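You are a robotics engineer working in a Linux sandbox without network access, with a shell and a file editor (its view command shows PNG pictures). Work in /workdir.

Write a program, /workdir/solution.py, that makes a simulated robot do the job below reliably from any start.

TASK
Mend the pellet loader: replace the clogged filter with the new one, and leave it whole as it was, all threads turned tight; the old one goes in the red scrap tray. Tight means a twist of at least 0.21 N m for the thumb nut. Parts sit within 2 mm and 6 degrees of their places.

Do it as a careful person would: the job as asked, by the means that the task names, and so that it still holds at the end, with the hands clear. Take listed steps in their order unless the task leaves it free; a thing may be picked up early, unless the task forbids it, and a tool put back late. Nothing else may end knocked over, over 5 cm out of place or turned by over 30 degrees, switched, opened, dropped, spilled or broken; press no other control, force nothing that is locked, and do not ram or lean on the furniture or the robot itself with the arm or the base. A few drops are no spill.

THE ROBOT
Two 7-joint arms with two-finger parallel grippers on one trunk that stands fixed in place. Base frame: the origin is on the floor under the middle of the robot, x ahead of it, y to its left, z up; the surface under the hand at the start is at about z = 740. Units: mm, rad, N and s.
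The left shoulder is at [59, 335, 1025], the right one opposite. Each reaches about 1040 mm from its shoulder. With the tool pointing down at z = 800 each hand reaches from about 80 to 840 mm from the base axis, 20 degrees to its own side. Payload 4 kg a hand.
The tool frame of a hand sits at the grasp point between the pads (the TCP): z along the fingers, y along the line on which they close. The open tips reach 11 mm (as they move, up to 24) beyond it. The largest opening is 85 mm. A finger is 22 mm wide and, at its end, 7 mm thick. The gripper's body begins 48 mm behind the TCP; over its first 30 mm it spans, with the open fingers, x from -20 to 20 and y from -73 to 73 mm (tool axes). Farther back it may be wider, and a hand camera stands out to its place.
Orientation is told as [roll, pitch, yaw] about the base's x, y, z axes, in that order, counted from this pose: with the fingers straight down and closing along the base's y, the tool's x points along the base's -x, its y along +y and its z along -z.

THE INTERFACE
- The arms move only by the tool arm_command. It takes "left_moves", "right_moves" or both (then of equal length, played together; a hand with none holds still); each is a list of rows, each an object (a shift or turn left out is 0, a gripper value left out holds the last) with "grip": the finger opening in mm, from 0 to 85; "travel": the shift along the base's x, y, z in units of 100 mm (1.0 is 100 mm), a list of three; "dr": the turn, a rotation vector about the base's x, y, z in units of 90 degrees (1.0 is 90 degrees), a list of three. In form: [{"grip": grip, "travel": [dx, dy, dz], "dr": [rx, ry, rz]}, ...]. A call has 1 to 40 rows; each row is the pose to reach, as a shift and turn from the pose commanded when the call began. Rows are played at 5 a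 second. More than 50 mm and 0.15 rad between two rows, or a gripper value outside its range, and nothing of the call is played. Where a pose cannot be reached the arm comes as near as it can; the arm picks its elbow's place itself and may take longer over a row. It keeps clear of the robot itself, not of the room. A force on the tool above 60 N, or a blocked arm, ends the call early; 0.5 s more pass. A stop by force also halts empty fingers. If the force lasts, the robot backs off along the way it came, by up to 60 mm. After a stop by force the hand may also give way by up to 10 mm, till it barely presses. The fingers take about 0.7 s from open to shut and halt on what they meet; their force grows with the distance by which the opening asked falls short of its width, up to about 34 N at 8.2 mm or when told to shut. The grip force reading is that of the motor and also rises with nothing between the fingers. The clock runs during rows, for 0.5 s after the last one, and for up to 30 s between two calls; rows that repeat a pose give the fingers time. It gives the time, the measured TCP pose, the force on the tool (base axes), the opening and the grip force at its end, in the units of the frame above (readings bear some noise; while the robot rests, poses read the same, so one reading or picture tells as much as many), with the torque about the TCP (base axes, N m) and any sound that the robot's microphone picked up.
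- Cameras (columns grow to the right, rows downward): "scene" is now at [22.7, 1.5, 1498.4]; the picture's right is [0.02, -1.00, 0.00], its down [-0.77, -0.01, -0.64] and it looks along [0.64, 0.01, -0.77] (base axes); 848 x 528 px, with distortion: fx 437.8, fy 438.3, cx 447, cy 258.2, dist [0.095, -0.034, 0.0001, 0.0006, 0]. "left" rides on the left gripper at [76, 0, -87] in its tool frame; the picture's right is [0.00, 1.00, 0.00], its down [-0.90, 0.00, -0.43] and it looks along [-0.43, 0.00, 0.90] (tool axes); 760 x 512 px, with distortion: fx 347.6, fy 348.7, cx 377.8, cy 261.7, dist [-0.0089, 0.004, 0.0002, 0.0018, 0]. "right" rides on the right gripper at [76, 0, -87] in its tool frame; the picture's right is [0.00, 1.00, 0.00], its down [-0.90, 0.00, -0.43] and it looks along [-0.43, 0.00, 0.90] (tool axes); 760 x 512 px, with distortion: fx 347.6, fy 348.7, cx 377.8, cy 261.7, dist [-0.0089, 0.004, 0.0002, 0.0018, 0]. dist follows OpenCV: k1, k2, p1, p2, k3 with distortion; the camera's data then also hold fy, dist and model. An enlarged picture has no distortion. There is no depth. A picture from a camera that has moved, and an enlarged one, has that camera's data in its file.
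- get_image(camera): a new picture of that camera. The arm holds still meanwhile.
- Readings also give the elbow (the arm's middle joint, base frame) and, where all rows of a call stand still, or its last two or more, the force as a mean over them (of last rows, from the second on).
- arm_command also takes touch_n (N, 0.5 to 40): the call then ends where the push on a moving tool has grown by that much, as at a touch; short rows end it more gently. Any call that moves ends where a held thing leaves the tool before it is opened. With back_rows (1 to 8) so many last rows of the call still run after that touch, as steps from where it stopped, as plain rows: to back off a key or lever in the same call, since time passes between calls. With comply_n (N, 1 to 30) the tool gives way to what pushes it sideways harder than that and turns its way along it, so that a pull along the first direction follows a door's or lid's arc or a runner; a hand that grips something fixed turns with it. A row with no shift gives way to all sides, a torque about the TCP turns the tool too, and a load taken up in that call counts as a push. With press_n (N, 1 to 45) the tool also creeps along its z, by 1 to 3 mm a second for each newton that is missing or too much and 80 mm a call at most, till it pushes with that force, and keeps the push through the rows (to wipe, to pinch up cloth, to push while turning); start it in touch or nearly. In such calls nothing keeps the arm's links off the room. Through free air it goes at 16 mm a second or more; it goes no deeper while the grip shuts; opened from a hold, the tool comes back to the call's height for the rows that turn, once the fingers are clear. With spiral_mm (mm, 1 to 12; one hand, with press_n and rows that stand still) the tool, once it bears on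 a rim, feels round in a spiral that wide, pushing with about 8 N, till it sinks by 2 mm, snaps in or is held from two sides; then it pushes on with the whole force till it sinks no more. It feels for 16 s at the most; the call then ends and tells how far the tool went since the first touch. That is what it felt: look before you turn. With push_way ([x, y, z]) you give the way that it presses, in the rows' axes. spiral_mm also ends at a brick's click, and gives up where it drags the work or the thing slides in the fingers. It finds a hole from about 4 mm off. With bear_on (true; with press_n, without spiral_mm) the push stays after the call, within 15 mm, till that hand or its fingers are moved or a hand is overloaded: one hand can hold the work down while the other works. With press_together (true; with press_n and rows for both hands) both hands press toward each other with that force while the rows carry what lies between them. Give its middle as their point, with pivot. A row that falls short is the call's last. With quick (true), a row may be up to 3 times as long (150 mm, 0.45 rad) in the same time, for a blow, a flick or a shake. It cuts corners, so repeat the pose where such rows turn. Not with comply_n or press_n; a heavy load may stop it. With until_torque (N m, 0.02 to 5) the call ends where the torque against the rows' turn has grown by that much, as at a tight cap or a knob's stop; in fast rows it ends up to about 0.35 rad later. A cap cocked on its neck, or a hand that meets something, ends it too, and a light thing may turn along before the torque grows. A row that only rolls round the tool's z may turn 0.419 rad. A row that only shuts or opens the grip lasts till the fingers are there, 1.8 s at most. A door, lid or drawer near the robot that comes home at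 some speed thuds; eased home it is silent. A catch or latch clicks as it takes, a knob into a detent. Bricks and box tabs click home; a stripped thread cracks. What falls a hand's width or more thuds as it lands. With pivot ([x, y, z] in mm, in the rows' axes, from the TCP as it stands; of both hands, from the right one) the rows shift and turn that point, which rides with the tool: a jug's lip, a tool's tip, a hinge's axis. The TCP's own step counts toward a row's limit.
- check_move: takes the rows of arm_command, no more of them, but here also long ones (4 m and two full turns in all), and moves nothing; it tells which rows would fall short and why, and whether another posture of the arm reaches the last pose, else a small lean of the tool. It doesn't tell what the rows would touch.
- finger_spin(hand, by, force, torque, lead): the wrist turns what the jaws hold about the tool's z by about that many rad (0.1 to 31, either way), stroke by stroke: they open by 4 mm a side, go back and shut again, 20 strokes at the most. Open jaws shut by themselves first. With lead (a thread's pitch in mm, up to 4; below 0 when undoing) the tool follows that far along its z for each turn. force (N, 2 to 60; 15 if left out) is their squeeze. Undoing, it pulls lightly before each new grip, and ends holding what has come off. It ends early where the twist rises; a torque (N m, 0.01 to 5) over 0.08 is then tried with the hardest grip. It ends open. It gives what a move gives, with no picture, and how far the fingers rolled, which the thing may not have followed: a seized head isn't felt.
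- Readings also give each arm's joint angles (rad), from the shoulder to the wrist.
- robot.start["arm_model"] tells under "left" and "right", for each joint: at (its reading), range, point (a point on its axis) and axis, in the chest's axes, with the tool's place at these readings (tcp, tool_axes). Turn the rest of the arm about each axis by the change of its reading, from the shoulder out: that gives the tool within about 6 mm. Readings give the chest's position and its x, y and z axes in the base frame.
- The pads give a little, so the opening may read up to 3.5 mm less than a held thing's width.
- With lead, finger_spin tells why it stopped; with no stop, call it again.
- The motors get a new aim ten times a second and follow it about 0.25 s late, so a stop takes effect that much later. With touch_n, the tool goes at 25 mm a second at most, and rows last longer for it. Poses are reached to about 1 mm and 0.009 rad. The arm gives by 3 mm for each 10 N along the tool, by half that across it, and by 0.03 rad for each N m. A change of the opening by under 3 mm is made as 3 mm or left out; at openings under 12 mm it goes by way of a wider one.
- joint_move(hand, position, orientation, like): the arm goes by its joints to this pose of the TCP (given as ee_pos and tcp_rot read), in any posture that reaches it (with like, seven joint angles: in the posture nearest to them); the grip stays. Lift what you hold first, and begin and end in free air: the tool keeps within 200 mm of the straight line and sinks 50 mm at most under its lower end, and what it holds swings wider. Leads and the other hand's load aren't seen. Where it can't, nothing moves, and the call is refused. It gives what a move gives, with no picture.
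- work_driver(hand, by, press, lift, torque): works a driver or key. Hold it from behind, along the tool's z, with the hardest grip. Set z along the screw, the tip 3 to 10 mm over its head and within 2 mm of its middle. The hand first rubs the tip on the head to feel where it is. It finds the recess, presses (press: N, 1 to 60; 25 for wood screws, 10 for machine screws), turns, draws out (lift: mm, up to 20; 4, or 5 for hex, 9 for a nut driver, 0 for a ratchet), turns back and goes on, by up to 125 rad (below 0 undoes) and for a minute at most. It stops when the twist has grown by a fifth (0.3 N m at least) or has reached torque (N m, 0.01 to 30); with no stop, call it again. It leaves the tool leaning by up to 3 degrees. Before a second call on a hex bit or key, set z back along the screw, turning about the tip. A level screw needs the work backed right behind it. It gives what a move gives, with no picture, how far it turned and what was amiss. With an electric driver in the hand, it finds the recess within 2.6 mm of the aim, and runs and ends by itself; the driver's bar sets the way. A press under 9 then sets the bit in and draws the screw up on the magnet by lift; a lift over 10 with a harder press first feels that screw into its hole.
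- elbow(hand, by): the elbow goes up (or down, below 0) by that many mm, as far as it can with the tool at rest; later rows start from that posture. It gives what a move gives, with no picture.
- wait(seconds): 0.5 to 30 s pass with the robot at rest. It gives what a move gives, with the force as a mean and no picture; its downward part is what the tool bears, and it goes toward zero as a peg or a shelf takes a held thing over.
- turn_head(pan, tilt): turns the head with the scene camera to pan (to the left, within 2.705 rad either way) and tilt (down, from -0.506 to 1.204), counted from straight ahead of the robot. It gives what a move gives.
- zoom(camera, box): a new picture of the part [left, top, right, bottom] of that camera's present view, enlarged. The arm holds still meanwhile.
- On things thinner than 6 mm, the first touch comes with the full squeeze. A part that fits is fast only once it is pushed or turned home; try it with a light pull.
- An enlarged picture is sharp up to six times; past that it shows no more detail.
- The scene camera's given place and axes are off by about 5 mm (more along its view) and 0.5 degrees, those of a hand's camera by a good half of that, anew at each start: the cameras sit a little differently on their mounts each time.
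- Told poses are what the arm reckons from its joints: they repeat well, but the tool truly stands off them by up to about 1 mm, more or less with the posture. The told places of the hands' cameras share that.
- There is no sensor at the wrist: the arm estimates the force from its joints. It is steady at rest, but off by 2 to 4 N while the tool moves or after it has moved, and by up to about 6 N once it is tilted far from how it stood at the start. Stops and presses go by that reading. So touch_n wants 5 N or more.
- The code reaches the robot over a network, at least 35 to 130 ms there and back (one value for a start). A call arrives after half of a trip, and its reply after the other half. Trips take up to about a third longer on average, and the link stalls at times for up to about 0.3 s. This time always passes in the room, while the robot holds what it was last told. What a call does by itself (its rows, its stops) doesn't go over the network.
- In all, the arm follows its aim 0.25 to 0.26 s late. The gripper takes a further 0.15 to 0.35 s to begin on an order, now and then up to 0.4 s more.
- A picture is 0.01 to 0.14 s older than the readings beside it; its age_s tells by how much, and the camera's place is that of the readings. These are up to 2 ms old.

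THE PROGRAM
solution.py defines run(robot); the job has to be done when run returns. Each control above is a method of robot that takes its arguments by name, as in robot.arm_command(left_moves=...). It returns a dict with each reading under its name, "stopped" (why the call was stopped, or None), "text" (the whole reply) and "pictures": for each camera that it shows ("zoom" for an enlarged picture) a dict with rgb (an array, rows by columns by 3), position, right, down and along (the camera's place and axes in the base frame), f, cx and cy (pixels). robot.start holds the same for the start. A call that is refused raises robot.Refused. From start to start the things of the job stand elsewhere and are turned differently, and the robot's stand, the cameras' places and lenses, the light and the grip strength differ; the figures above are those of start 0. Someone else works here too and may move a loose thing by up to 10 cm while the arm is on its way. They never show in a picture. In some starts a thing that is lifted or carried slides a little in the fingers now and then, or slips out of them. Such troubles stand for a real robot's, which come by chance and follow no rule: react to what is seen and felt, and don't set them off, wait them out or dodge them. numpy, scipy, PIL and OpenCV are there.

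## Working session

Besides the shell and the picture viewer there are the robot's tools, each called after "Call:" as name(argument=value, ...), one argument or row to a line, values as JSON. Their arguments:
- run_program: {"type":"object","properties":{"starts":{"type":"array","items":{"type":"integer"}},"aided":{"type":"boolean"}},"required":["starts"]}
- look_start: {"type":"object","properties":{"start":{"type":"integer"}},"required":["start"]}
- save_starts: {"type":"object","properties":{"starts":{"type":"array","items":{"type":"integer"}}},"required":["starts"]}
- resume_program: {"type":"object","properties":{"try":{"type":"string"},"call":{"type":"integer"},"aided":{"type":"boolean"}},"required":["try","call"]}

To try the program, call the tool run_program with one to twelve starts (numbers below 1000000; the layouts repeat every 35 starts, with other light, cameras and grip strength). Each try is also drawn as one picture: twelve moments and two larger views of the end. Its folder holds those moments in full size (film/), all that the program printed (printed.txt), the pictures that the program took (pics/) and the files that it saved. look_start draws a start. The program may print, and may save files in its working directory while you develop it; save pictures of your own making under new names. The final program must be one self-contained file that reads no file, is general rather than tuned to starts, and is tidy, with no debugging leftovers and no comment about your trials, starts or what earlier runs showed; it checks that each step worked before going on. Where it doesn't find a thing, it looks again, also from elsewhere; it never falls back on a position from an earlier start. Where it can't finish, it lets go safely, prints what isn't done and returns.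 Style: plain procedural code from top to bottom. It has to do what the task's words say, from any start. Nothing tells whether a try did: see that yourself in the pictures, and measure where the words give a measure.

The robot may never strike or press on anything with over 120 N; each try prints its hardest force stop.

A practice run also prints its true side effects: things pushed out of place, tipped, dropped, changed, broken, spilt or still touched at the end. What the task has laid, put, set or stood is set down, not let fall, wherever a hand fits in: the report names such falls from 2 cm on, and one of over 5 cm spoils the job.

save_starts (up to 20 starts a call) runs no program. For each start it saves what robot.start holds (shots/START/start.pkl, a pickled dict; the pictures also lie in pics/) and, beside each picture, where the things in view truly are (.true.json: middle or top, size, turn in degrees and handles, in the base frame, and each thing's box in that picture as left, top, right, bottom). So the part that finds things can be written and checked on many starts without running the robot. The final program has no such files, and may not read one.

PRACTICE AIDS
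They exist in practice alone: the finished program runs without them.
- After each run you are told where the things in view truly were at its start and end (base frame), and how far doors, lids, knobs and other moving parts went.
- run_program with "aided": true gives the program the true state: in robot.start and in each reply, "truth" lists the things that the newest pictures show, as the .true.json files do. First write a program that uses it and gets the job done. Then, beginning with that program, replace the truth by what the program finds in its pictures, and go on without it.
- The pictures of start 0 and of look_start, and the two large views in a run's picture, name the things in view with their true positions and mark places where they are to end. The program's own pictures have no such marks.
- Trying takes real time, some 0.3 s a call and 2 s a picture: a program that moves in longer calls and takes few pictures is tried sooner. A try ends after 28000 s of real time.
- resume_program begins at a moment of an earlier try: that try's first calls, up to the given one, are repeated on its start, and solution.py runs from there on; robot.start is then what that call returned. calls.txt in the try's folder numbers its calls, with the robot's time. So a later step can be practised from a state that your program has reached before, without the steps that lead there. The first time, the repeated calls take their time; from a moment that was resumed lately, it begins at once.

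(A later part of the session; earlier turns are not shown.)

```bash
cd /workdir; cat src/c_vision.py
```

```text
# ---------------------------------------------------------------- pictures

def project(pic, points):
    d = np.asarray(points, float) - pic["position"]
    depth = np.maximum(d @ pic["along"], 1.0)
    x, y = np.clip(d @ pic["right"] / depth, -1.5, 1.5), np.clip(d @ pic["down"] / depth, -1.5, 1.5)
    k1, k2, p1, p2, k3 = pic.get("dist", np.zeros(5))
    r = x * x + y * y
    gain = 1 + r * (k1 + r * (k2 + r * k3))
    x, y = x * gain + 2 * p1 * x * y + p2 * (r + 2 * x * x), y * gain + p1 * (r + 2 * y * y) + 2 * p2 * x * y
    return np.stack([pic["cx"] + pic["f"] * x, pic["cy"] + pic.get("fy", pic["f"]) * y], -1)


def sample(image, pixels):
    pixels = pixels.astype(np.float32)
    return cv2.remap(image, pixels[..., 0], pixels[..., 1], cv2.INTER_LINEAR)


def in_view(pic, pixels):
    return sample(pic["free"], pixels.reshape(len(pixels), -1, 2)).reshape(pixels.shape[:-1]) > 0.99


def corrected(pic, fix):
    """The picture with its camera shifted and turned by fix, given in the camera's own axes."""
    axes = np.stack([pic["right"], pic["down"], pic["along"]], 1)
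    right, down, along = (axes @ turn(fix[3:])).T
    return dict(pic, position=pic["position"] + axes @ fix[:3], right=right, down=down, along=along)


def masked(pic, points):
    """The picture without the part that these points span."""
    return dict(pic, free=cv2.fillConvexPoly(pic["free"].copy(), cv2.convexHull(project(pic, points).astype(np.int32)), 0))


def prepared(pic, point=None, axes=None, width=None):
    """Adds log colours and the mask of pixels that a hand's own fingers leave free."""
    smooth = cv2.GaussianBlur(pic["rgb"].astype(np.float32), (0, 0), 0.8)
    pic = dict(pic, log=np.log(smooth + 8), free=np.pad(np.ones_like(smooth[2:-2, 2:-2, 0]), 2))
    for low, high in gripper_boxes(width)[:9] if width else []:
        pic = masked(pic, point + np.stack(np.meshgrid(*zip(low - 0.7, high + 0.7)), -1).reshape(-1, 3) @ axes.T)
    return pic


def shade(pic, kind):
    """A picture in which things of this kind are brighter than what lies round them."""
    red, green, blue = np.moveaxis(pic["log"], -1, 0)
    if kind in ("old filter", "new filter"):
        return blue - (red + green) / 2
    if kind == "cover":
        return np.minimum(red - green, 1.5 * (green - blue))
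    if kind == "tray":
        return red - green - np.maximum(green - blue, 0)
    return -(red + green + blue) / 3


def from_above(pic, image, middle, z, half, step):
    """The level plane at height z as seen in the picture: points, values and where it is in view."""
    line = np.arange(-half, half + step / 2, step)
    x, y = np.meshgrid(middle[0] + line, middle[1] + line, indexing="ij")
    points = np.stack([x, y, np.full_like(x, z)], -1)
    pixels = project(pic, points)
    return points, sample(image, pixels), in_view(pic, pixels).astype(np.float32)


def ring_contrast(values, seen, step, inner, outer):
    """How much brighter the inner ring (radii in mm) is than the outer one, round each point."""
    line = np.arange(-int(outer[1] / step), int(outer[1] / step) + 1) * step
    radius = np.hypot(*np.meshgrid(line, line))
    means, enough = [], True
    for low, high in (inner, outer):
        kernel = ((radius >= low) & (radius <= high)).astype(np.float32)
        share = cv2.filter2D(seen, -1, kernel / kernel.sum(), borderType=cv2.BORDER_CONSTANT)
        total = cv2.filter2D(values * seen, -1, kernel / kernel.sum(), borderType=cv2.BORDER_CONSTANT)
        means.append(total / np.maximum(share, 0.01))
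        enough = enough & (share > 0.45)
    return np.where(enough, means[0] - means[1], 0).astype(np.float32)


# ---------------------------------------------------------------- fitting outlines

def rim(xy, z, face, crease=False):
    """Points of the edge between an upright wall along a counter-clockwise line and a face that looks up (1) or down (-1).

    A row holds the point, the wall's outward normal, the face's normal and whether the edge shows as a crease too."""
    along = np.gradient(xy, axis=0)
    along /= np.linalg.norm(along, axis=1, keepdims=True)
    return np.array([(x, y, z, dy, -dx, 0, 0, 0, face, crease) for (x, y), (dx, dy) in zip(xy, along)])


def ring(radius, z, face, count, crease=False, middle=(0, 0), lobes=0.0):
    """The rim of a round wall, or with a radius below zero that of a hole."""
    angle = np.linspace(0, 2 * np.pi, count, endpoint=False) * np.sign(radius)
    return rim(middle + (abs(radius) + lobes * np.cos(8 * angle))[:, None] * toward(angle)[:, :2], z, face, crease)


def plate(xy, bottom, top):
    return np.vstack([rim(xy, bottom, -1), rim(xy, top, 1)])


def lid_rims():
    rims = [ring(14.1, 63, 1, 40, True), ring(17, 60.2, 1, 40), ring(16.7, 47, -1, 40), ring(37.1, 36.1, 1, 60, True),
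            ring(-35, 0, -1, 60, True)]
    for angle in STUD_ANGLES:
        rims.append(plate(68 * toward(angle + np.linspace(0.24, 1.85, 24))[:, :2], 0.3, 4.5))
        rims.append(ring(-5.4, 5, 1, 14, True, STUD_CIRCLE * toward(angle)[:2]))
        for a, b in (((70, -12), (92, -12)), ((94, -10), (94, 10)), ((92, 12), (70, 12))):
            rims.append(plate(np.linspace(a, b, 8) @ turn(UP * angle)[:2, :2].T, 0.3, 4.5))
    return rims


RIMS = {kind: np.vstack(rims) for kind, rims in {
    "nut": [ring(13.8, 7.3, -1, 88, lobes=1.02), ring(13.7, 17.9, 1, 88, True, lobes=1.02), ring(9, 0, -1, 32, True),
            ring(-4.6, 18, 1, 20, True), ring(-4.6, 0, -1, 20, True)],
    "lid": lid_rims(),
    "cover": [ring(28.1, 8.1, -1, 90), ring(28.1, 12.5, 1, 90)],
    "old filter": [ring(28, 72, 1, 90, True), ring(-14.5, 70, 1, 50, True), ring(28, 0, -1, 40)],
    "new filter": [ring(27.9, 71.7, 1, 90), ring(27.9, 66.5, -1, 90, True), ring(-14.6, 71.8, 1, 40),
                   ring(-14.6, 68.4, -1, 40), ring(28.1, 1, -1, 60)],
    "tray": [plate(np.linspace(a, b, 30)[3:-3], 0, 35) for a, b in TRAY_SIDES]}.items()}


def outline(pic, thing):
    """The outline as the camera sees it: points in the thing's axes, their pixels, pixel normals, pixels per mm."""
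    kind, at, rot = thing["kind"], thing["at"], thing["rot"]
    eye, rims = (pic["position"] - at) @ rot, RIMS[kind]
    rounds = [solid[2:] for solid in PARTS[kind]["solids"] if solid[:2] == (0, 0)]
    local, walls, faces, crease = rims[:, :3], rims[:, 3:6], rims[:, 6:9], rims[:, 9] > 0
    wall_seen, face_seen = ((eye - local) * walls).sum(1) > 0, ((eye - local) * faces).sum(1) > 0
    rows = [np.hstack([local, np.cross(UP, walls), np.where(wall_seen[:, None], faces, walls)])
            [(wall_seen != face_seen) | wall_seen & crease]]
    if kind in ("nut", "old filter") and abs(eye[2]) < np.hypot(*eye[:2]):
        for radius, bottom, top in rounds:
            for side in toward(np.arctan2(eye[1], eye[0]) + np.array([-1, 1]) * np.arccos(radius / np.hypot(*eye[:2]))):
                rows += [np.r_[radius * side + z * UP, UP, side] for z in np.arange(bottom + 1, top, radius / 10)]
    rows = np.vstack(rows)
    rays = rows[:, None, :3] + np.arange(6, 100, 3)[:, None] * eye / np.linalg.norm(eye)
    off_axis, covered = np.hypot(rays[..., 0], rays[..., 1]), np.zeros(len(rows), bool)
    for radius, bottom, top in rounds:
        covered |= ((off_axis < radius - 1.5) & (rays[..., 2] > bottom) & (rays[..., 2] < top)).any(1)
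    local, tangents, normals = np.hsplit(rows[~covered], 3)
    pixels, along, out = project(pic, at + np.array([local, local + 0.1 * tangents, local + 0.1 * normals]) @ rot.T)
    across = (along - pixels)[:, ::-1] * [-1, 1] / (np.linalg.norm(along - pixels, axis=1, keepdims=True) + 1e-9)
    across *= np.sign((across * (out - pixels)).sum(1))[:, None]
    return local, pixels, across, pic["f"] / np.linalg.norm(local.mean(0) - eye)


def edge_strength(pic, kind, pixels, across):
    """How clear an edge of this kind of thing runs through each pixel, square to its normal."""
    tint = {"nut": (-1.5, 1.5, 0), "lid": (-1.5, 1.5, 0), "old filter": (-0.5, -0.5, 1)}.get(kind)
    image, steps = pic["log"] if tint else shade(pic, kind), []
    for way in (across[:, None], across[:, None, ::-1] * [-1, 1]):
        step = sample(image, pixels - 1.2 * way) - sample(image, pixels + 1.2 * way)
        steps.append(np.abs(step.mean(2)) + np.abs(step @ tint) if tint else step)
    return np.maximum(steps[0] - 0.7 * np.abs(steps[1]), 0) * in_view(pic, pixels)


def match(pic, thing):
    """How well the picture bears out the thing: how far edges on its outline stand out from those beside it."""
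    _, pixels, across, scale = outline(pic, thing)
    offsets = 0.5 * np.arange(-13, 14)
    strength = edge_strength(pic, thing["kind"], pixels[:, None] + offsets[:, None] * across[:, None], across)
    on, beside = strength[:, np.abs(offsets) <= max(0.8, 0.45 * scale)].max(1), strength[:, np.abs(offsets) >= 3].mean(1)
    return ((on - beside) / (on + beside + 0.05))[in_view(pic, pixels)].sum() / max(in_view(pic, pixels).sum(), len(on) / 2)


def fit_edges(scene, spread, reaches):
    """Finds the unknowns that draw outlines onto edges; scene turns them into pairs of a picture and a thing."""
    spread, change = np.array(spread, float), np.zeros(len(spread))
    for reach in reaches:
        scenes = [scene((change + nudge) * spread) for nudge in np.vstack([0 * change, 0.001 * np.eye(len(change))])]
        table = []
        for (pic, thing), *nudged in zip(*scenes):
            local, pixels, across, scale = outline(pic, thing)
            count = int(max(4, 2 * reach * scale))
            offsets = 0.5 * np.arange(-count, count + 1)
            strength = edge_strength(pic, thing["kind"], pixels[:, None] + offsets[:, None] * across[:, None], across)
            best = np.argmax(strength * (1 - 0.5 * (offsets / offsets[-1]) ** 2), 1).clip(1, 2 * count - 1)
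            left, peak, right = (strength[np.arange(len(best)), best + k] for k in (-1, 0, 1))
            found = offsets[best] + 0.25 * np.clip((right - left) / np.maximum(2 * peak - left - right, 1e-6), -2, 2)
            clear = (peak > 0.03) * (peak >= np.maximum(left, right)) * np.minimum(peak / 0.12, 1)
            slopes = [((project(p, t["at"] + local @ t["rot"].T) - pixels) * across).sum(1) / 0.001 for p, t in nudged]
            table.append(np.column_stack([found, clear, np.full(len(found), scale), *slopes])[in_view(pic, pixels)])
        table = np.vstack(table)
        (found, clear, scale), slopes = table[:, :3].T, table[:, 3:]
        step, width = 0 * change, np.maximum(0.7, 0.3 * reach * scale)
        for _ in range(6):
            weight = clear / (1 + ((found - slopes @ step) / width) ** 2) ** 2 / width ** 2
            step = np.linalg.solve((slopes.T * weight) @ slopes + np.eye(len(step)), (slopes.T * weight) @ found - change)
        change += step
    return change * spread


def moved(thing, axes, change):
    """The thing shifted along and turned about these axes; it turns about the middle of its top."""
    rot = turn(axes @ change[3:]) @ thing["rot"]
    lever = PARTS[thing["kind"]]["height"] * UP
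    return dict(thing, at=thing["at"] + axes @ change[:3] + (thing["rot"] - rot) @ lever, rot=rot)


def fit(pics, thing, spread, axes=np.eye(3), reaches=(2, 1.5, 1, 1)):
    """The thing moved so that its outline fits the pictures; spread tells how freely it may shift and turn."""
    change = fit_edges(lambda change: [(pic, moved(thing, axes, change)) for pic in pics], spread, reaches)
    seen = moved(thing, axes, change)
    return dict(seen, match=np.mean(sorted(match(pic, seen) for pic in pics)[-2:]))


def spins(thing):
    """The thing turned about its axis in all the ways that look different."""
    period, count = {"nut": (np.pi / 4, 5), "lid": (2 * np.pi / 3, 80)}.get(thing["kind"], (0, 1))
    return [dict(thing, rot=thing["rot"] @ turn(UP * period * (k - count // 2) / count)) for k in range(count)]


def rough_fit(pic, thing, half, axes=np.eye(3)[:, :2]):
    """Tries all shifts up to half along two axes, and all ways round, for the one with most edge under the outline."""
    def best_shift(guess, half):
        local, _, across, scale = outline(pic, guess)
        line = np.linspace(-half, half, 2 * min(int(half * scale / 1.3), 20) + 1)
        shifts = np.stack(np.meshgrid(line, line), -1).reshape(-1, 2) @ axes.T
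        pixels = project(pic, (guess["at"] + local @ guess["rot"].T)[:, None] + shifts)
        scores = np.minimum(edge_strength(pic, guess["kind"], pixels, across), 0.15).sum(0)
        return dict(guess, at=guess["at"] + shifts[np.argmax(scores)], score=scores.max())

    if thing["kind"] == "lid":
        thing, half = best_shift(thing, half), 0
    return max((best_shift(guess, half) for guess in spins(thing)), key=lambda t: t["score"])


def locate(pic, thing, half, depths=(-6, 0, 6)):
    """The thing as the picture shows it within half of the guess; "off" is how far it seems out of its plane."""
    found = [fit([pic], rough_fit(pic, dict(thing, at=thing["at"] + z * UP), half), (5, 5, 3, 0, 0, 0.2)) for z in depths]
    seen = max(found, key=lambda t: t["match"])
    ray = on_axis(seen, PARTS[thing["kind"]]["height"]) - pic["position"]
    off = ray * (seen["at"][2] - thing["at"][2]) / ray[2]
    return dict(seen, at=seen["at"] - off, off=off)


# ---------------------------------------------------------------- finding things

# Height over the foot, inner and outer ring, least contrast between them.
SPOTS = {"nut": (14, (0, 12), (18, 24), 0.25), "lid": (57, (0, 15), (21, 28), 0.25),
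         "cover": (12, (0, 25), (32, 40), 0.15), "old filter": (70, (16, 27), (32, 40), 0.1),
         "new filter": (70, (16, 27), (32, 40), 0.35)}


def spots(pic, kind, middle, half, foot):
    """Places, best first, where the picture has a patch of this kind's size and colour."""
    height, inner, outer, least = SPOTS[kind]
    step = 1.5 if half < 250 else 2.5
    points, values, seen = from_above(pic, shade(pic, kind), middle, foot + height, half + outer[1], step)
    score = ring_contrast(values, seen, step, inner, outer)
    peaks = (score > least) & (score == cv2.dilate(score, np.ones((int(30 / step) | 1,) * 2)))
    peaks &= apart(points, middle) <= half
    order = np.argsort(-score[peaks])[:12]
    return [dict(thing_at(kind, p - height * UP), contrast=s) for p, s in zip(points[peaks][order], score[peaks][order])]


def spot_tray(pic, middle, half):
    """The largest red patch taken as the tray, or None; "whole" tells whether it has the tray's size."""
    points, values, seen = from_above(pic, shade(pic, "tray"), middle, TABLE + 20, half, 2.5)
    red = cv2.morphologyEx(((values > 0.5) * seen).astype(np.uint8), cv2.MORPH_CLOSE, np.ones((5, 5)))
    count, labels, stats, _ = cv2.connectedComponentsWithStats(red)
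    if count < 2 or stats[1:, cv2.CC_STAT_AREA].max() < 150:
        return None
    patch = points[labels == 1 + np.argmax(stats[1:, cv2.CC_STAT_AREA])][:, :2]
    centre, size, angle = cv2.minAreaRect(patch.astype(np.float32))
    tray = thing_at("tray", [*centre, TABLE], np.radians(angle + (90 if size[1] > size[0] else 0)))
    return dict(tray, whole=80 < min(size) < 170 and 110 < max(size) < 200)


def spot_loader(pic, middle, half):
    """The closed loader, by its three dark nuts round the dark knob: its middle, yaw and how clear it is."""
    scores = []
    for kind in ("nut", "lid"):
        height, inner, outer, _ = SPOTS[kind]
        points, values, seen = from_above(pic, shade(pic, kind), middle, PARTS[kind]["seat"] + height, half, 2.5)
        scores.append(np.sqrt(ring_contrast(values, seen, 2.5, inner, outer).clip(0.01, 2)))
    best = (0, None, None)
    for yaw in np.radians(np.arange(-60, 60, 2)):
        total = scores[1].copy()
        for shift in np.round(toward(yaw + STUD_ANGLES)[:, :2] * STUD_CIRCLE / 2.5).astype(int):
            total *= np.roll(scores[0], -shift, (0, 1))
        index = np.unravel_index(np.argmax(total), total.shape)
        if total[index] > best[0]:
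            best = (total[index], points[index] * [1, 1, 0], yaw)
    return best[1], best[2], np.sqrt(best[0])


# ---------------------------------------------------------------- finding a thing in any pose

# The shade of its patch, the patch's height on its axis, its radius, its least contrast; the step of the search.
PATCHES = {"nut": ("dark", 12, 14, 0.15, 2.0), "lid": ("dark", 52, 18, 0.15, 3.5), "cover": ("cover", 12, 24, 0.04, 3.0),
           "old filter": ("dark", 36, 34, 0.08, 4.0), "new filter": ("new filter", 36, 42, 0.012, 4.0)}


def patches(pics, kind, middle, half):
    """Points, best first, at which the pictures agree on a patch of this kind's size and colour."""
    colour, _, radius, least, _ = PATCHES[kind]
    images, heights, layers = [shade(pic, colour) for pic in pics], TABLE + np.arange(12, 160, 8), []
    images = [np.clip(image - np.median(image) - 0.2, 0, 0.7 if colour == "dark" else 0.25) for image in images]
    for z in heights:
        planes = [from_above(pic, image, middle, z, half, 3) for pic, image in zip(pics, images)]
        contrasts = [ring_contrast(values, seen, 3, (0, radius), (radius + 3, radius + 12)) for _, values, seen in planes]
        layers.append(np.sort(contrasts, 0)[-3:].mean(0))
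    score, points = np.max(layers, 0), planes[0][0]
    points[..., 2] = heights[np.argmax(layers, 0)]
    peaks = (score > least) & (score == cv2.dilate(score, np.ones((2 * radius // 3 + 2,) * 2)))
    log("patches", np.column_stack([points[peaks], score[peaks]])[np.argsort(-score[peaks])[:5]].round(2).tolist())  #D
    return points[peaks][np.argsort(-score[peaks])]


def edge_maps(pic, kind):
    """How clear an edge lies near each pixel, for sixteen directions of its normal."""
    (rows, columns), blur = pic["free"].shape, PATCHES[kind][4] / 2
    pixels = np.stack(np.meshgrid(np.arange(columns), np.arange(rows)), -1)
    maps = [edge_strength(pic, kind, pixels, np.tile(way[:2], (rows, 1))) for way in toward(np.arange(16) * np.pi / 8)]
    return np.array([cv2.GaussianBlur(cv2.dilate(np.minimum(m, 0.2), np.ones((3, 3))), (0, 0), blur) for m in maps])


def best_shift(pics, maps, guess, shifts):
    """The guess moved by that one of the shifts which brings most edge under its outline in all the pictures."""
    scores, middle = 0, on_axis(guess, PARTS[guess["kind"]]["height"] / 2)
    for pic, edges in zip(pics, maps):
        _, pixels, across, _ = outline(pic, guess)
        way = np.round(np.arctan2(across[:, 1], across[:, 0]) * 8 / np.pi) % 16
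        first = np.column_stack([way, np.round(pixels[:, ::-1])])[in_view(pic, pixels)] @ edges.strides // edges.itemsize
        jumps = np.round(project(pic, middle + shifts) - project(pic, middle)) @ [1, edges.shape[2]]
        every = first.astype(int)[::1 + len(first) // 80]
        scores = scores + edges.take(every[:, None] + jumps.astype(int), mode="clip").sum(0) / max(len(every), 30)
    return dict(guess, at=guess["at"] + shifts[np.argmax(scores)], score=scores.max())


def at_rest(thing):
    """The thing as it would rest on what is under it, if it nearly does; else None."""
    part, axis = PARTS[thing["kind"]], thing["rot"][:, 2]
    change = min((lean - lean_of(thing) for lean in part["rests"]), key=abs)
    rot = turn(change * toward(np.arctan2(axis[0], -axis[1]))) @ thing["rot"]
    rest = dict(thing, rot=rot, at=on_axis(thing, part["hold"]) - part["hold"] * rot[:, 2])
    gap = lowest(rest) - floor_at(rest["at"])
    if abs(change) < (0.1 if thing["kind"] == "lid" else 0.25) and (abs(gap) < 4 or gap > 9):
        return dict(rest, at=rest["at"] - UP * gap * (gap < 4))
    return None


def pose_near(pics, maps, thing, point):
    """The pose, leaning in whatever way, in which the pictures show the thing with its patch near this point."""
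    (_, height, _, _, step), rests = PATCHES[thing["kind"]], PARTS[thing["kind"]]["rests"]

    def grid(wide, high):
        return step * np.mgrid[-wide:wide + 1, -wide:wide + 1, -high:high + 1].reshape(3, -1).T

    def best(guesses, shifts, count):
        return sorted((best_shift(pics, maps, guess, shifts) for guess in guesses), key=lambda t: -t["score"])[:count]

    def leaning(leans, rise):
        for lean in leans:
            for way in np.linspace(0, 2 * np.pi, 1 + int(32 * np.sin(lean)), endpoint=False):
                rot = turn(lean * toward(way)) @ turn(UP * (way + np.pi / 2 if lean > 1 else yaw_of(thing["rot"])))
                yield {"kind": thing["kind"], "rot": rot, "at": point + rise * UP - height * rot[:, 2]}

    lying = [dict(t, at=t["at"] + UP * (floor_at(point) - lowest(t))) for t in leaning(rests, 0)]
    propped = [t for rise in (-9, 0, 9) for t in leaning(np.arange(0, max(*rests, 1.5) + 0.1, np.pi / 16), rise * step)
               if lowest(t) > TABLE - 3 * step]
    found = []
    for guess in best(lying, grid(9, 0), 4) + best(propped, grid(6, 4), 8):
        guess = best(spins(guess), grid(1, 1), 1)[0]
        seen = fit(pics, guess, (4, 4, 4, 0.12, 0.12, 0.1), guess["rot"], (5, 4, 3, 2))
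        seen = max(spins(seen), key=lambda t: sum(match(pic, t) for pic in pics)) if thing["kind"] == "nut" else seen
        seen = fit(pics, seen, (3, 3, 3, 0.1, 0.1, 0.1), seen["rot"])
        log("    pose", on_axis(seen, PARTS[seen["kind"]]["height"] / 2), lean_of(seen), lowest(seen), guess["score"], seen["match"], bool(at_rest(seen)))  #D
        found.append(at_rest(seen) or dict(seen, match=seen["match"] - 0.07 - (lowest(seen) < TABLE - 4)))
    return max(found, key=lambda t: t["match"])
```

```bash
cd /workdir; cat src/d_look.py
```

```text
# ---------------------------------------------------------------- looking

def look(camera):
    pic = world["robot"].get_image(camera=camera)["pictures"][camera]
    if camera == "scene":
        keep(camera, pic)  #D
        return prepared(pic)
    keep(camera, pic)  #D
    return prepared(corrected(pic, world[camera]["fix"]), *tool_pose(camera), reading(camera, "grip_width"))


def view(hand, place):
    """A picture straight down onto a place from well above, or from as near to it as the hand gets."""
    use(hand)
    heading = outward(hand, place)
    state = np.array([place[0], place[1], TABLE + 210, heading, 0.4])
    state[:3] -= 70 * toward(heading)
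    while not in_reach(hand, state) and apart(state, SHOULDER[hand]) > 400:
        state += [*(-15 * toward(heading)), 0, 0.02]
    cross(hand, state, 85)
    return look(hand)


def overview(pan=0.0, tilt=0.88):
    """A picture from the head, with both arms out of its way."""
    use("left")
    use("right")
    world["robot"].turn_head(pan=pan, tilt=tilt)
    return look("scene")


def hidden(pic, thing, cylinders):
    """Whether one of these cylinders stands in the thing's place or in the line of sight to it."""
    top = on_axis(thing, PARTS[thing["kind"]]["height"] - 5)
    way = pic["position"] - top
    level, height = gaps(top + np.outer(np.arange(0, 150, 4), way / np.linalg.norm(way)), cylinders)
    return bool(((level < 0) & (height < 0)).any())


def sight(name, pic, half):
    """The thing of this name, if the picture shows it within half of its believed place."""
    thing = things[name]
    others = spots(pic, thing["kind"], thing["at"], half, thing["at"][2]) if upright(thing) else []
    guesses = [thing] + [dict(thing, at=spot["at"]) for spot in others if not hidden(pic, spot, obstacles(name))]
    for guess in sorted(guesses, key=lambda guess: apart(guess["at"], thing["at"])):
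        seen = locate(pic, guess, 12)
        log("  sight", name, seen["at"], seen["off"][2], seen["match"])  #D
        if seen["match"] > SEEN:
            return seen
    return None


def notice(pic, *without):
    """Notes where the picture shows that a thing standing on the table has been moved."""
    for name in [name for name in homes if name not in without]:
        thing = things[name]
        if thing["at"][2] < TABLE + 1 and apart(thing["at"], pic["position"]) < 400 and not thing.get("lost"):
            seen = sight(name, pic, 125)
            if seen and seen["match"] > SEEN + 0.1 and apart(seen["at"], thing["at"]) > 15:
                log("NOTICE", name, thing["at"], seen["at"], seen["match"])  #D
                things[name] = seen


def nearer_hand(place):
    return "left" if apart(place, SHOULDER["left"]) < max(850, apart(place, SHOULDER["right"])) else "right"


def patch_of(thing):
    return on_axis(thing, PATCHES[thing["kind"]][1])


def search(name):
    """Looks for a thing from four sides, round the place where it was last believed to be, then all over the table."""
    thing, loader = things[name], things["housing"]["at"]
    others = obstacles(name, "housing", "tray", *[other for other in homes if things[other].get("lost")])
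    farther = [loader + [x, y, 0] for x in (-240, 20) for y in (-340, 0, 340)]
    for place in [patch_of(thing)] + sorted(farther, key=lambda place: apart(place, thing["at"])):
        hand = nearer_hand(place)
        around = place + np.array([(-120, 0, 0), (0, 100, 0), (70, 0, 0), (0, -100, 0)]) @ turn(UP * outward(hand, place)).T
        pics = [view(hand, np.minimum(point, loader + [BACK, np.inf, 0])) for point in around]
        maps, best = [edge_maps(pic, thing["kind"]) for pic in pics], {"match": SEEN}
        for point in [p for p in patches(pics, thing["kind"], place, 270) if not taken_up(p, others)][:4]:
            seen = pose_near(pics, maps, thing, point)
            log("SEARCH", name, point, on_axis(seen, PARTS[seen["kind"]]["height"] / 2), np.degrees(lean_of(seen)), seen["match"])  #D
            if seen["match"] > best["match"] and not taken_up(patch_of(seen), others):
                best = seen
            if best["match"] > SEEN + 0.08:
                break
        if "at" in best:
            things[name] = best
            return
    raise Setback(f"the {name} is nowhere to be seen")


def whereabouts(name):
    if things[name].get("lost"):
        search(name)
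    return things[name]


def place_loader(middle, yaw):
    things["housing"] = thing_at("housing", [middle[0], middle[1], TABLE], yaw)
    for name in ("lid", "cover", "old filter", "new filter"):
        homes[name] = thing_at(name, [middle[0], middle[1], PARTS[name]["seat"]], yaw)
    for name, angle in zip(NUTS, STUD_ANGLES):
        homes[name] = thing_at("nut", things["housing"]["at"] + STUD_CIRCLE * toward(yaw + angle), yaw)
        homes[name]["at"][2] = PARTS["nut"]["seat"]
    things.update({name: dict(home) for name, home in homes.items() if name != "new filter"})


def find_loader():
    """Spots the loader from the head and makes sure of it with the left hand's camera."""
    for pan, tilt in [(0, 0.88), (0.35, 0.8), (-0.35, 0.8), (0, 1.1)]:
        middle, yaw, clear = spot_loader(overview(pan, tilt), np.array([620.0, 0, 0]), 480)
        log("loader", middle, yaw, clear)  #D
        if clear > 0.3:
            middle, yaw, clear = spot_loader(view("left", middle), middle, 170)
            log("loader", middle, yaw, clear)  #D
            if clear > 0.4:
                return place_loader(middle, yaw)
    raise Setback("the loader is nowhere to be seen")


def find_spares():
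    """Finds the scrap tray and the new filter."""
    middle = np.array([620.0, 0, TABLE])
    for pan, tilt in [(0, 0.88), (0.35, 0.8), (-0.35, 0.8), (0, 1.1)]:
        pic = overview(pan, tilt)
        tray = spot_tray(pic, middle, 560)
        if tray and tray["whole"] and "tray" not in things:
            things["tray"] = tray
        if "new filter" not in things:
            found = [locate(pic, spot, 10, [0]) for spot in spots(pic, "new filter", middle, 480, TABLE)]
            log("new", [(t["at"], t["match"]) for t in found])  #D
            if found and max(t["match"] for t in found) > SEEN:
                things["new filter"] = max(found, key=lambda t: t["match"])
        if "tray" in things and "new filter" in things:
            return
    raise Setback("the scrap tray or the new filter is nowhere to be seen")


def calibrate():
    """Sees the lid from several sides, which tells how the left camera sits and where the loader truly is."""
    guess, pics = homes["lid"], []
    world["left"]["fix"] = np.zeros(6)
    out = outward("left", guess["at"])
    for askew, height in [(0, 135), (-1.5, 100), (0, 85), (1.5, 100)]:
        state = np.array([*(guess["at"] + height * UP - 30 * toward(out + askew)), out + askew, 0])
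        while not in_reach("left", state) and apart(state, SHOULDER["left"]) > 400:
            state[:3] -= 5 * toward(out)
        travel("left", state, 85)
        pics.append(look("left"))
    lids = [locate(pic, guess, 14, (-8, -4, 0, 4, 8)) for pic in pics]
    log("  lids", [(t["at"], yaw_of(t["rot"]), t["match"]) for t in lids])  #D
    rows = [np.column_stack([pic["right"], pic["down"], pic["along"], -np.eye(3)[:, :2]]) for pic in pics]
    rough = np.linalg.lstsq(np.vstack(rows), np.hstack([guess["at"] - t["at"] - t["off"] for t in lids]), rcond=None)[0]
    rough = np.r_[rough[:3], 0, 0, 0, guess["at"][:2] + rough[3:], np.median([yaw_of(lid["rot"]) for lid in lids])]

    def scene(change):
        x = rough + change
        return [(corrected(pic, x[:6]), thing_at("lid", [x[6], x[7], guess["at"][2]], x[8])) for pic in pics]

    change = fit_edges(scene, (2, 2, 2, 0.006, 0.006, 0.006, 2, 2, 0.02), (2, 1.5, 1, 1, 1))
    found, agreement = rough + change, np.mean([match(*pair) for pair in scene(change)])
    log("calibrated", rough, found, agreement)  #D
    if agreement < SEEN - 0.12 or np.abs(found[:3]).max() > 15:
        raise Setback("the views of the lid do not agree")
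    world["left"]["fix"] = found[:6]
    place_loader(found[6:8], found[8])


def check_hold(hand, pic):
    """Notes how the held thing now sits in the fingers, and gives how far it has slid."""
    pose, axes = held_pose(hand), turn(UP * measured(hand)[3])
    firm = fit([pic], rough_fit(pic, pose, 2.5, axes[:, :2] * [1, 0.5]), (3, 1, 0.3, 0, 0.007, 0.1), axes)
    slid = fit([pic], rough_fit(pic, dict(pose, at=pose["at"] - 7 * UP), 12, axes[:, ::2]), (3, 1, 3, 0, 0.07, 0.1), axes)
    sunk = slid["at"][2] < pose["at"][2] - 1.5
    seen = slid if slid["match"] > firm["match"] + (0.12 if sunk or firm["match"] < SEEN else 0.3) else firm
    log("hold", pose["name"], (seen["at"] - pose["at"]) @ axes, Rotation.from_matrix(axes.T @ seen["rot"] @ pose["rot"].T @ axes).as_rotvec(), [round(t["match"], 2) for t in (firm, slid)], seen["at"])  #D
    if seen["match"] < SEEN:
        return np.inf
    hold(hand, pose["name"], seen)
    return np.linalg.norm(seen["at"] - pose["at"])
```

```bash
cd /workdir; sed -n 1,300p src/e_task.py
```

```text
# ---------------------------------------------------------------- taking and setting down

TILTS = (0, 0.1, 0.2, 0.28, 0.35, 0.45, 0.55, 0.65, 0.75)
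LEAST_TILT, MOST_TILT = -0.6, 1.05
HOVER = 45.0

# A grip is a heading, a tilt, the pinch point in the thing's axes, and the thing's width there.


def opening(width):
    return min(width + 20, 85)


def usual_grip(thing, heading, tilt):
    return heading, tilt, PARTS[thing["kind"]]["hold"] * UP, PARTS[thing["kind"]]["width"]


def pinch_state(thing, heading, tilt, point=None):
    x, y, z = on_axis(thing, PARTS[thing["kind"]]["hold"]) if point is None else thing["at"] + thing["rot"] @ point
    return np.array([x, y, max(z, floor_at(thing["at"]) + 1 + 7 * np.cos(tilt) + 11 * abs(np.sin(tilt))), heading, tilt])


def grip_cost(hand, thing, grip, body, cylinders):
    """How awkward it is to have the fingers round the thing in this way; infinite where they cannot be."""
    state, loader = pinch_state(thing, *grip[:3]), things["housing"]["at"]
    rise = max(HOVER, STUD_TOP + 10 - lowest(thing) if apart(state, loader) < 60 else 0)
    room = room_round(state, body, cylinders) if in_reach(hand, state) and in_reach(hand, raised(state, rise)) else 0
    if room < 1:
        return np.inf
    behind = max(0, (state[0] + body @ tool_axes(state)[0]).max() - loader[0] - BACK)
    tried = sum(np.linalg.norm((state - other) * [1, 1, 1, 30, 50]) < 12 for other in world["tried"])
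    return 2 * abs(grip[1]) + 2 * tried + 0.3 * abs(wrap(grip[0] - outward(hand, state))) + (16 - room) / 6 + behind / 40


def plan(hand, name, target=None, tilts=TILTS):
    """The best grip for an upright thing, with which it can also be put at the target."""
    thing, best = things[name], (np.inf, None)
    body, cylinders = body_points(opening(PARTS[thing["kind"]]["width"])), obstacles(name)

    def costs_at(pose, headings, tilt):
        return np.array([grip_cost(hand, pose, usual_grip(pose, heading, tilt), body, cylinders)
                         if abs(wrap(heading - outward(hand, pose["at"]))) < 2.2 - 1.5 * tilt else np.inf for heading in headings])

    headings = outward(hand, thing["at"]) + np.arange(-2.1, 2.2, 0.15)
    for tilt in tilts:
        if 2 * tilt > best[0]:
            break
        costs = costs_at(thing, headings, tilt)
        if target and np.isfinite(costs).any():
            there = costs_at(target, headings + wrap(yaw_of(target["rot"] @ thing["rot"].T)), tilt)
            costs += there if thing["kind"] in ("lid", "cover") else there.min()
        if costs.min() < best[0]:
            best = (costs.min(), usual_grip(thing, headings[np.argmin(costs)], tilt))
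    return best[1]


def setting_tilt(held, tilt):
    """The tilt at which a held thing is set down as nearly upright as it can rest, and how far it then leans."""
    if abs(held["rot"][1, 2]) > 0.7:
        return tilt, np.pi / 2
    slack = 1.0 if held["kind"] == "lid" else 0.2
    for lean in PARTS[held["kind"]]["rests"]:
        for wanted in wrap(upright_tilt(held) + np.array([-lean, lean])):
            if LEAST_TILT - slack < wanted < MOST_TILT + slack:
                return np.clip(wanted, LEAST_TILT, MOST_TILT), lean
    return np.clip(upright_tilt(held), LEAST_TILT, MOST_TILT), np.pi


def handles(thing):
    """Where a thing can be pinched: a point in its axes, its width there, and the line across it unless it is round."""
    kind, part = thing["kind"], PARTS[thing["kind"]]
    if kind == "lid" and lean_of(thing) > 1.5:
        lug = max(STUD_ANGLES, key=lambda angle: thing["rot"][2] @ toward(angle))
        return [(83 * toward(lug) + 2.5 * UP, 24, toward(lug + np.pi / 2))]
    if kind == "cover" and lean_of(thing) > 0.8:
        return [(10 * UP, 56, None)]
    ends = [] if kind in ("lid", "cover") else [(part["height"] / 2 * UP, part["height"], UP)]
    return [(part["hold"] * UP, part["width"], None)] + ends


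def righting_plan(hand, name, thing):
    """The best grip for a thing that lies in any way, and how far it will lean once it has been set down again."""
    axis, out = thing["rot"][:, 2], outward(hand, thing["at"])
    cylinders, best = obstacles(name), (np.inf, None, np.inf)
    for point, width, across in handles(thing):
        body, by_knob = body_points(opening(width)), across is None and point[2] > 20 and width < 40
        for heading in out + wrap(np.arctan2(axis[1], axis[0]) - out + np.arange(24) * np.pi / 12):
            for tilt in np.linspace(LEAST_TILT, MOST_TILT, 18):
                grip, held = (heading, tilt, point, width), dict(thing, rot=tool_axes([0, 0, 0, heading, tilt]).T @ thing["rot"])
                square = abs(held["rot"][1, 2]) < 0.11 if across is None else abs(held["rot"][1] @ across) > 0.98
                if not square or by_knob and abs(upright_tilt(held)) > 0.76:
                    continue
                last_tilt, left = setting_tilt(held, tilt)
                cost = 4 * left + 5 * abs(abs(wrap(upright_tilt(held) - last_tilt)) - left) * (across is not UP)
                if cost + 2 * abs(tilt) < best[0]:
                    cost += grip_cost(hand, thing, grip, body, cylinders) + 8 * (not handy(hand, pinch_state(thing, *grip[:3])))
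                    best = min(best, (cost, grip, left), key=lambda option: option[0])
    return best[1:]


def hover_and_see(hand, name, grip):
    """Goes over a thing and looks at it; tells whether it is where it was believed to be."""
    thing = things[name]
    use(hand)
    travel(hand, raised(pinch_state(thing, *grip[:3]), HOVER), opening(grip[3]))
    pic = look(hand)
    notice(pic, name)
    seen = sight(name, pic, 30)
    if seen is None:
        things[name] = dict(thing, lost=True)
        return False
    log("seen", name, seen["at"], yaw_of(seen["rot"]), seen["match"])  #D
    if hand == "right" and thing["at"][2] > TABLE + 5:
        # The thing's place is known from the left camera, so this tells how the right one sits.
        world[hand]["fix"][:3] += np.array([pic["right"], pic["down"], pic["along"]]) @ (thing["at"] - seen["at"] - seen["off"])
        return True
    things[name] = seen
    return apart(seen["at"], thing["at"]) < 12


def take(hand, name, grip):
    """Tries to grip a thing, which is looked at twice on the way; tells whether the hand holds it."""
    world["tried"].append(pinch_state(things[name], *grip[:3]))
    if not hover_and_see(hand, name, grip):
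        return False
    thing, state = things[name], pinch_state(things[name], *grip[:3])
    play(hand, [raised(state, HOVER - 5)] + line(raised(state, HOVER - 5), state, 15) + [state])
    seen = locate(look(hand), thing, 6, (-3, 0, 3))
    log("between", name, seen["at"] - thing["at"], measured(hand) - state, seen["off"][2], seen["match"])  #D
    if miss(hand, state) < 3.5 and (seen["match"] > SEEN and apart(seen["at"], thing["at"]) < 6 or not upright(thing)):
        set_grip(hand, 0)
        if abs(reading(hand, "grip_width") - grip[3]) < 4:
            hold(hand, name, thing)
            world[hand]["held"]["at"][1] -= (thing["at"] + thing["rot"] @ grip[2] - tool_pose(hand)[0]) @ tool_pose(hand)[1][:, 1]
            return True
        log("TEXT width", reading(hand, "grip_width"), grip)  #D
        set_grip(hand, opening(grip[3]))
    move(hand, raised(state, HOVER), 25)
    things[name] = dict(thing, lost=True)
    return False


def let_go(hand):
    """Takes the load off the held thing, opens and draws up."""
    state, width = world[hand]["state"].copy(), world[hand]["held"]["width"]
    state[2] = measured(hand)[2] - 0.5
    move(hand, state)
    put_away(hand)
    set_grip(hand, opening(width))
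    move(hand, raised(state, HOVER), 25)


def free_places(hand, near):
    """Free places on the table for the held thing that are well within reach, those near a point first."""
    held, loader = world[hand]["held"], things["housing"]["at"]
    radius = max(np.hypot(x, y) + r for x, y, r, _, _ in PARTS[held["kind"]]["solids"])
    x, y = np.meshgrid(np.arange(-300, BACK - 80 - radius, 10), np.arange(-400, 450, 10))
    places = loader + np.column_stack([x.ravel(), y.ravel(), 0 * x.ravel()])
    level, height = gaps(places, obstacles(held["name"]))
    room = (level - radius - np.where(height < -32, 65, 45)).min(1)
    for blocked in world["blocked"]:
        room = np.minimum(room, apart(places, blocked) - 2 * radius - 50)
    beyond = np.maximum(np.abs(apart(places, SHOULDER["left"]) - 510) - 170, apart(places, SHOULDER[hand]) - 760)
    order = np.argsort(apart(places, near) + 20 * np.maximum(-room, 0) + 20 * np.maximum(beyond, 0))
    return places[np.r_[order[:10], order[10:800:10]]]


def parking_state(hand, near):
    """The state in which the hand sets its load down on a free place: upright, or so that it can be righted next."""
    held = world[hand]["held"]
    tilt, lean = setting_tilt(held, near[4])
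    body, cylinders, makeshift = body_points(opening(held["width"])), obstacles(held["name"]), []
    for place in free_places(hand, near):
        out = outward(hand, place)
        wanted = 0 if held["kind"] == "nut" else np.clip(wrap(near[3] - out), -1.5, 1.5)
        for askew in sorted(wanted + np.arange(-4, 4, 0.25), key=lambda askew: abs(askew - wanted)):
            state = np.array([*place, out + askew, tilt])
            pose = dict(held, at=tool_axes(state) @ held["at"], rot=tool_axes(state) @ held["rot"])
            state[:3] -= [*on_axis(pose, PARTS[held["kind"]]["height"] / 2)[:2], lowest(pose)]
            pose["at"] = pose["at"] + state[:3]
            if abs(askew) > 2.1 or not in_reach(hand, state) or room_round(raised(state, 5), body, cylinders) < 10:
                continue
            makeshift.append(state)
            if handy(hand, state) and handy(hand, raised(state, HOVER)):
                if lean == 0 or righting_plan("left", held["name"], pose)[1] < lean:
                    return state
    if makeshift:
        return makeshift[0]
    raise Setback(f"there is no free place for the {held['name']}")


def set_down(hand, state):
    """Lowers the held thing to this state and on till it bears, and lets go."""
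    name = world[hand]["held"]["name"]
    for depth in range(4, 24, 4):
        play(hand, line(world[hand]["state"], raised(state, 8), 15) * (depth == 4)
             + line(raised(state, 12 - depth), raised(state, -depth), 5))
        if measured(hand)[2] > state[2] - depth + 1.8:
            break
    log("set down", held_pose(hand)["at"], lowest(held_pose(hand)), np.degrees(lean_of(held_pose(hand))))  #D
    if measured(hand)[2] > state[2] + 14:
        world["blocked"].append(state)
        raise Setback(f"something is under the {name}")
    let_go(hand)
    things[name]["at"][2] += floor_at(state[:3]) - lowest(things[name])
    things[name] = sight(name, look(hand), 30) or dict(things[name], lost=True)


def park(hand):
    """Sets the held thing down on a free place nearby."""
    start, name = world[hand]["state"], world[hand]["held"]["name"]
    state = parking_state(hand, start)
    for _ in range(4):
        travel(hand, raised(state, 36))
        pic = look(hand)
        check_hold(hand, pic)
        notice(pic, name)
        last, state = state, parking_state(hand, start)
        if np.linalg.norm((state - last) * [1, 1, 0, 50, 50]) < 22:
            return set_down(hand, state)
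    raise Setback(f"there is no free place for the {name}")


def fetch(hand, name, target=None, tilts=TILTS):
    """Takes a thing so that it can be put at the target; if need be it is first stood up or brought nearer."""
    for _ in range(10):
        thing = whereabouts(name)
        grip = plan(hand, name, target, tilts) if upright(thing) else None
        if grip:
            if take(hand, name, grip):
                return
            continue
        helper, grip = "left", righting_plan("left", name, thing)[0]
        if grip is None:
            helper, grip = "right", righting_plan("right", name, thing)[0]
        log("RIGHTING", name, helper, grip)  #D
        if grip is None:
            things[name]["lost"] = True
            raise Setback(f"there is no way to get the fingers round the {name}")
        if take(helper, name, grip):
            park(helper)
            things[name]["lost"] = True
    raise Setback(f"the {name} could not be gripped")


def lower_into_place(name, heading, holds=lambda state: True):
    """Brings the held part over its place and lowers it, trying a little to each side where it bears too early."""
    home, part = homes[name], PARTS[homes[name]["kind"]]
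    over = np.array([*home["at"][:2], part["entry"]])
    travel("left", carrying_state("left", over + UP * max(10, STUD_TOP + 8 - part["entry"]), heading))
    shifts = [np.zeros(3)] + [r * toward(a) for r, n in ((2, 6), (4, 10)) for a in np.linspace(0, 2 * np.pi, n, endpoint=False)]
    for shift in shifts:
        if check_hold("left", look("left")) > 4.5:
            raise Setback(f"the {name} has shifted in the fingers")
        if name == "lid":
            heading = measured("left")[3] + wrap(yaw_of(home["rot"] @ held_pose("left")["rot"].T), 2 * np.pi / 3)
        state = carrying_state("left", over + shift, heading)
        if not in_reach("left", state, REACH + 14):
            break
        move("left", raised(state, 4), 15)
        state -= (measured("left") - raised(state, 4)) * [0.7, 0.7, 0, 0.7, 0]
        move("left", raised(state, -5.5), 3.5)
        log("try", name, shift, held_pose("left")["at"] - over, reading("left", "contact_force"))  #D
        if home["kind"] == "nut":
            if held_pose("left")["at"][2] < part["entry"] - 1.1 and holds(state):
                return
        elif held_pose("left")["at"][2] < part["entry"] - 2.7:
            move("left", raised(state, part["seat"] - part["entry"] - 4), 4)
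            log("seated", name, held_pose("left")["at"] - home["at"])  #D
            if held_pose("left")["at"][2] < part["seat"] + 3:
                return
        move("left", raised(world["left"]["state"], state[2] + 8 - world["left"]["state"][2]), 10)
    raise Setback(f"the {name} does not go into its place")


# ---------------------------------------------------------------- thumb nuts

def on_stud(name):
    """Whether a nut is on its stud; if it has just been found there, notes how far over its seat it stands."""
    lost, nut = things[name].get("lost"), whereabouts(name)
    over = nut["at"] - homes[name]["at"]
    there = upright(nut) and np.hypot(*over[:2]) < 5 and -4 < over[2] < 13
    if there and lost:
        nut["risen"] = np.clip(over[2], 0, THREAD)
    return there


def nut_stance(name):
    """How the hand works a nut: its heading, its tilt, and the two headings between which it can turn."""
    stud = homes[name]["at"]
    out = outward("left", stud)
    for tilt, sweep in ((0, 2.4), (0.15, 0.85), (0.25, 0.85), (0.35, 0.85)):
        if in_reach("left", np.array([stud[0], stud[1], STUD_TOP + 18, out + sweep, tilt])):
            break
    radial = stud - things["housing"]["at"]
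    return out + np.clip(wrap(np.arctan2(radial[1], radial[0]) - out, np.pi), -sweep, sweep), tilt, out - sweep, out + sweep
```

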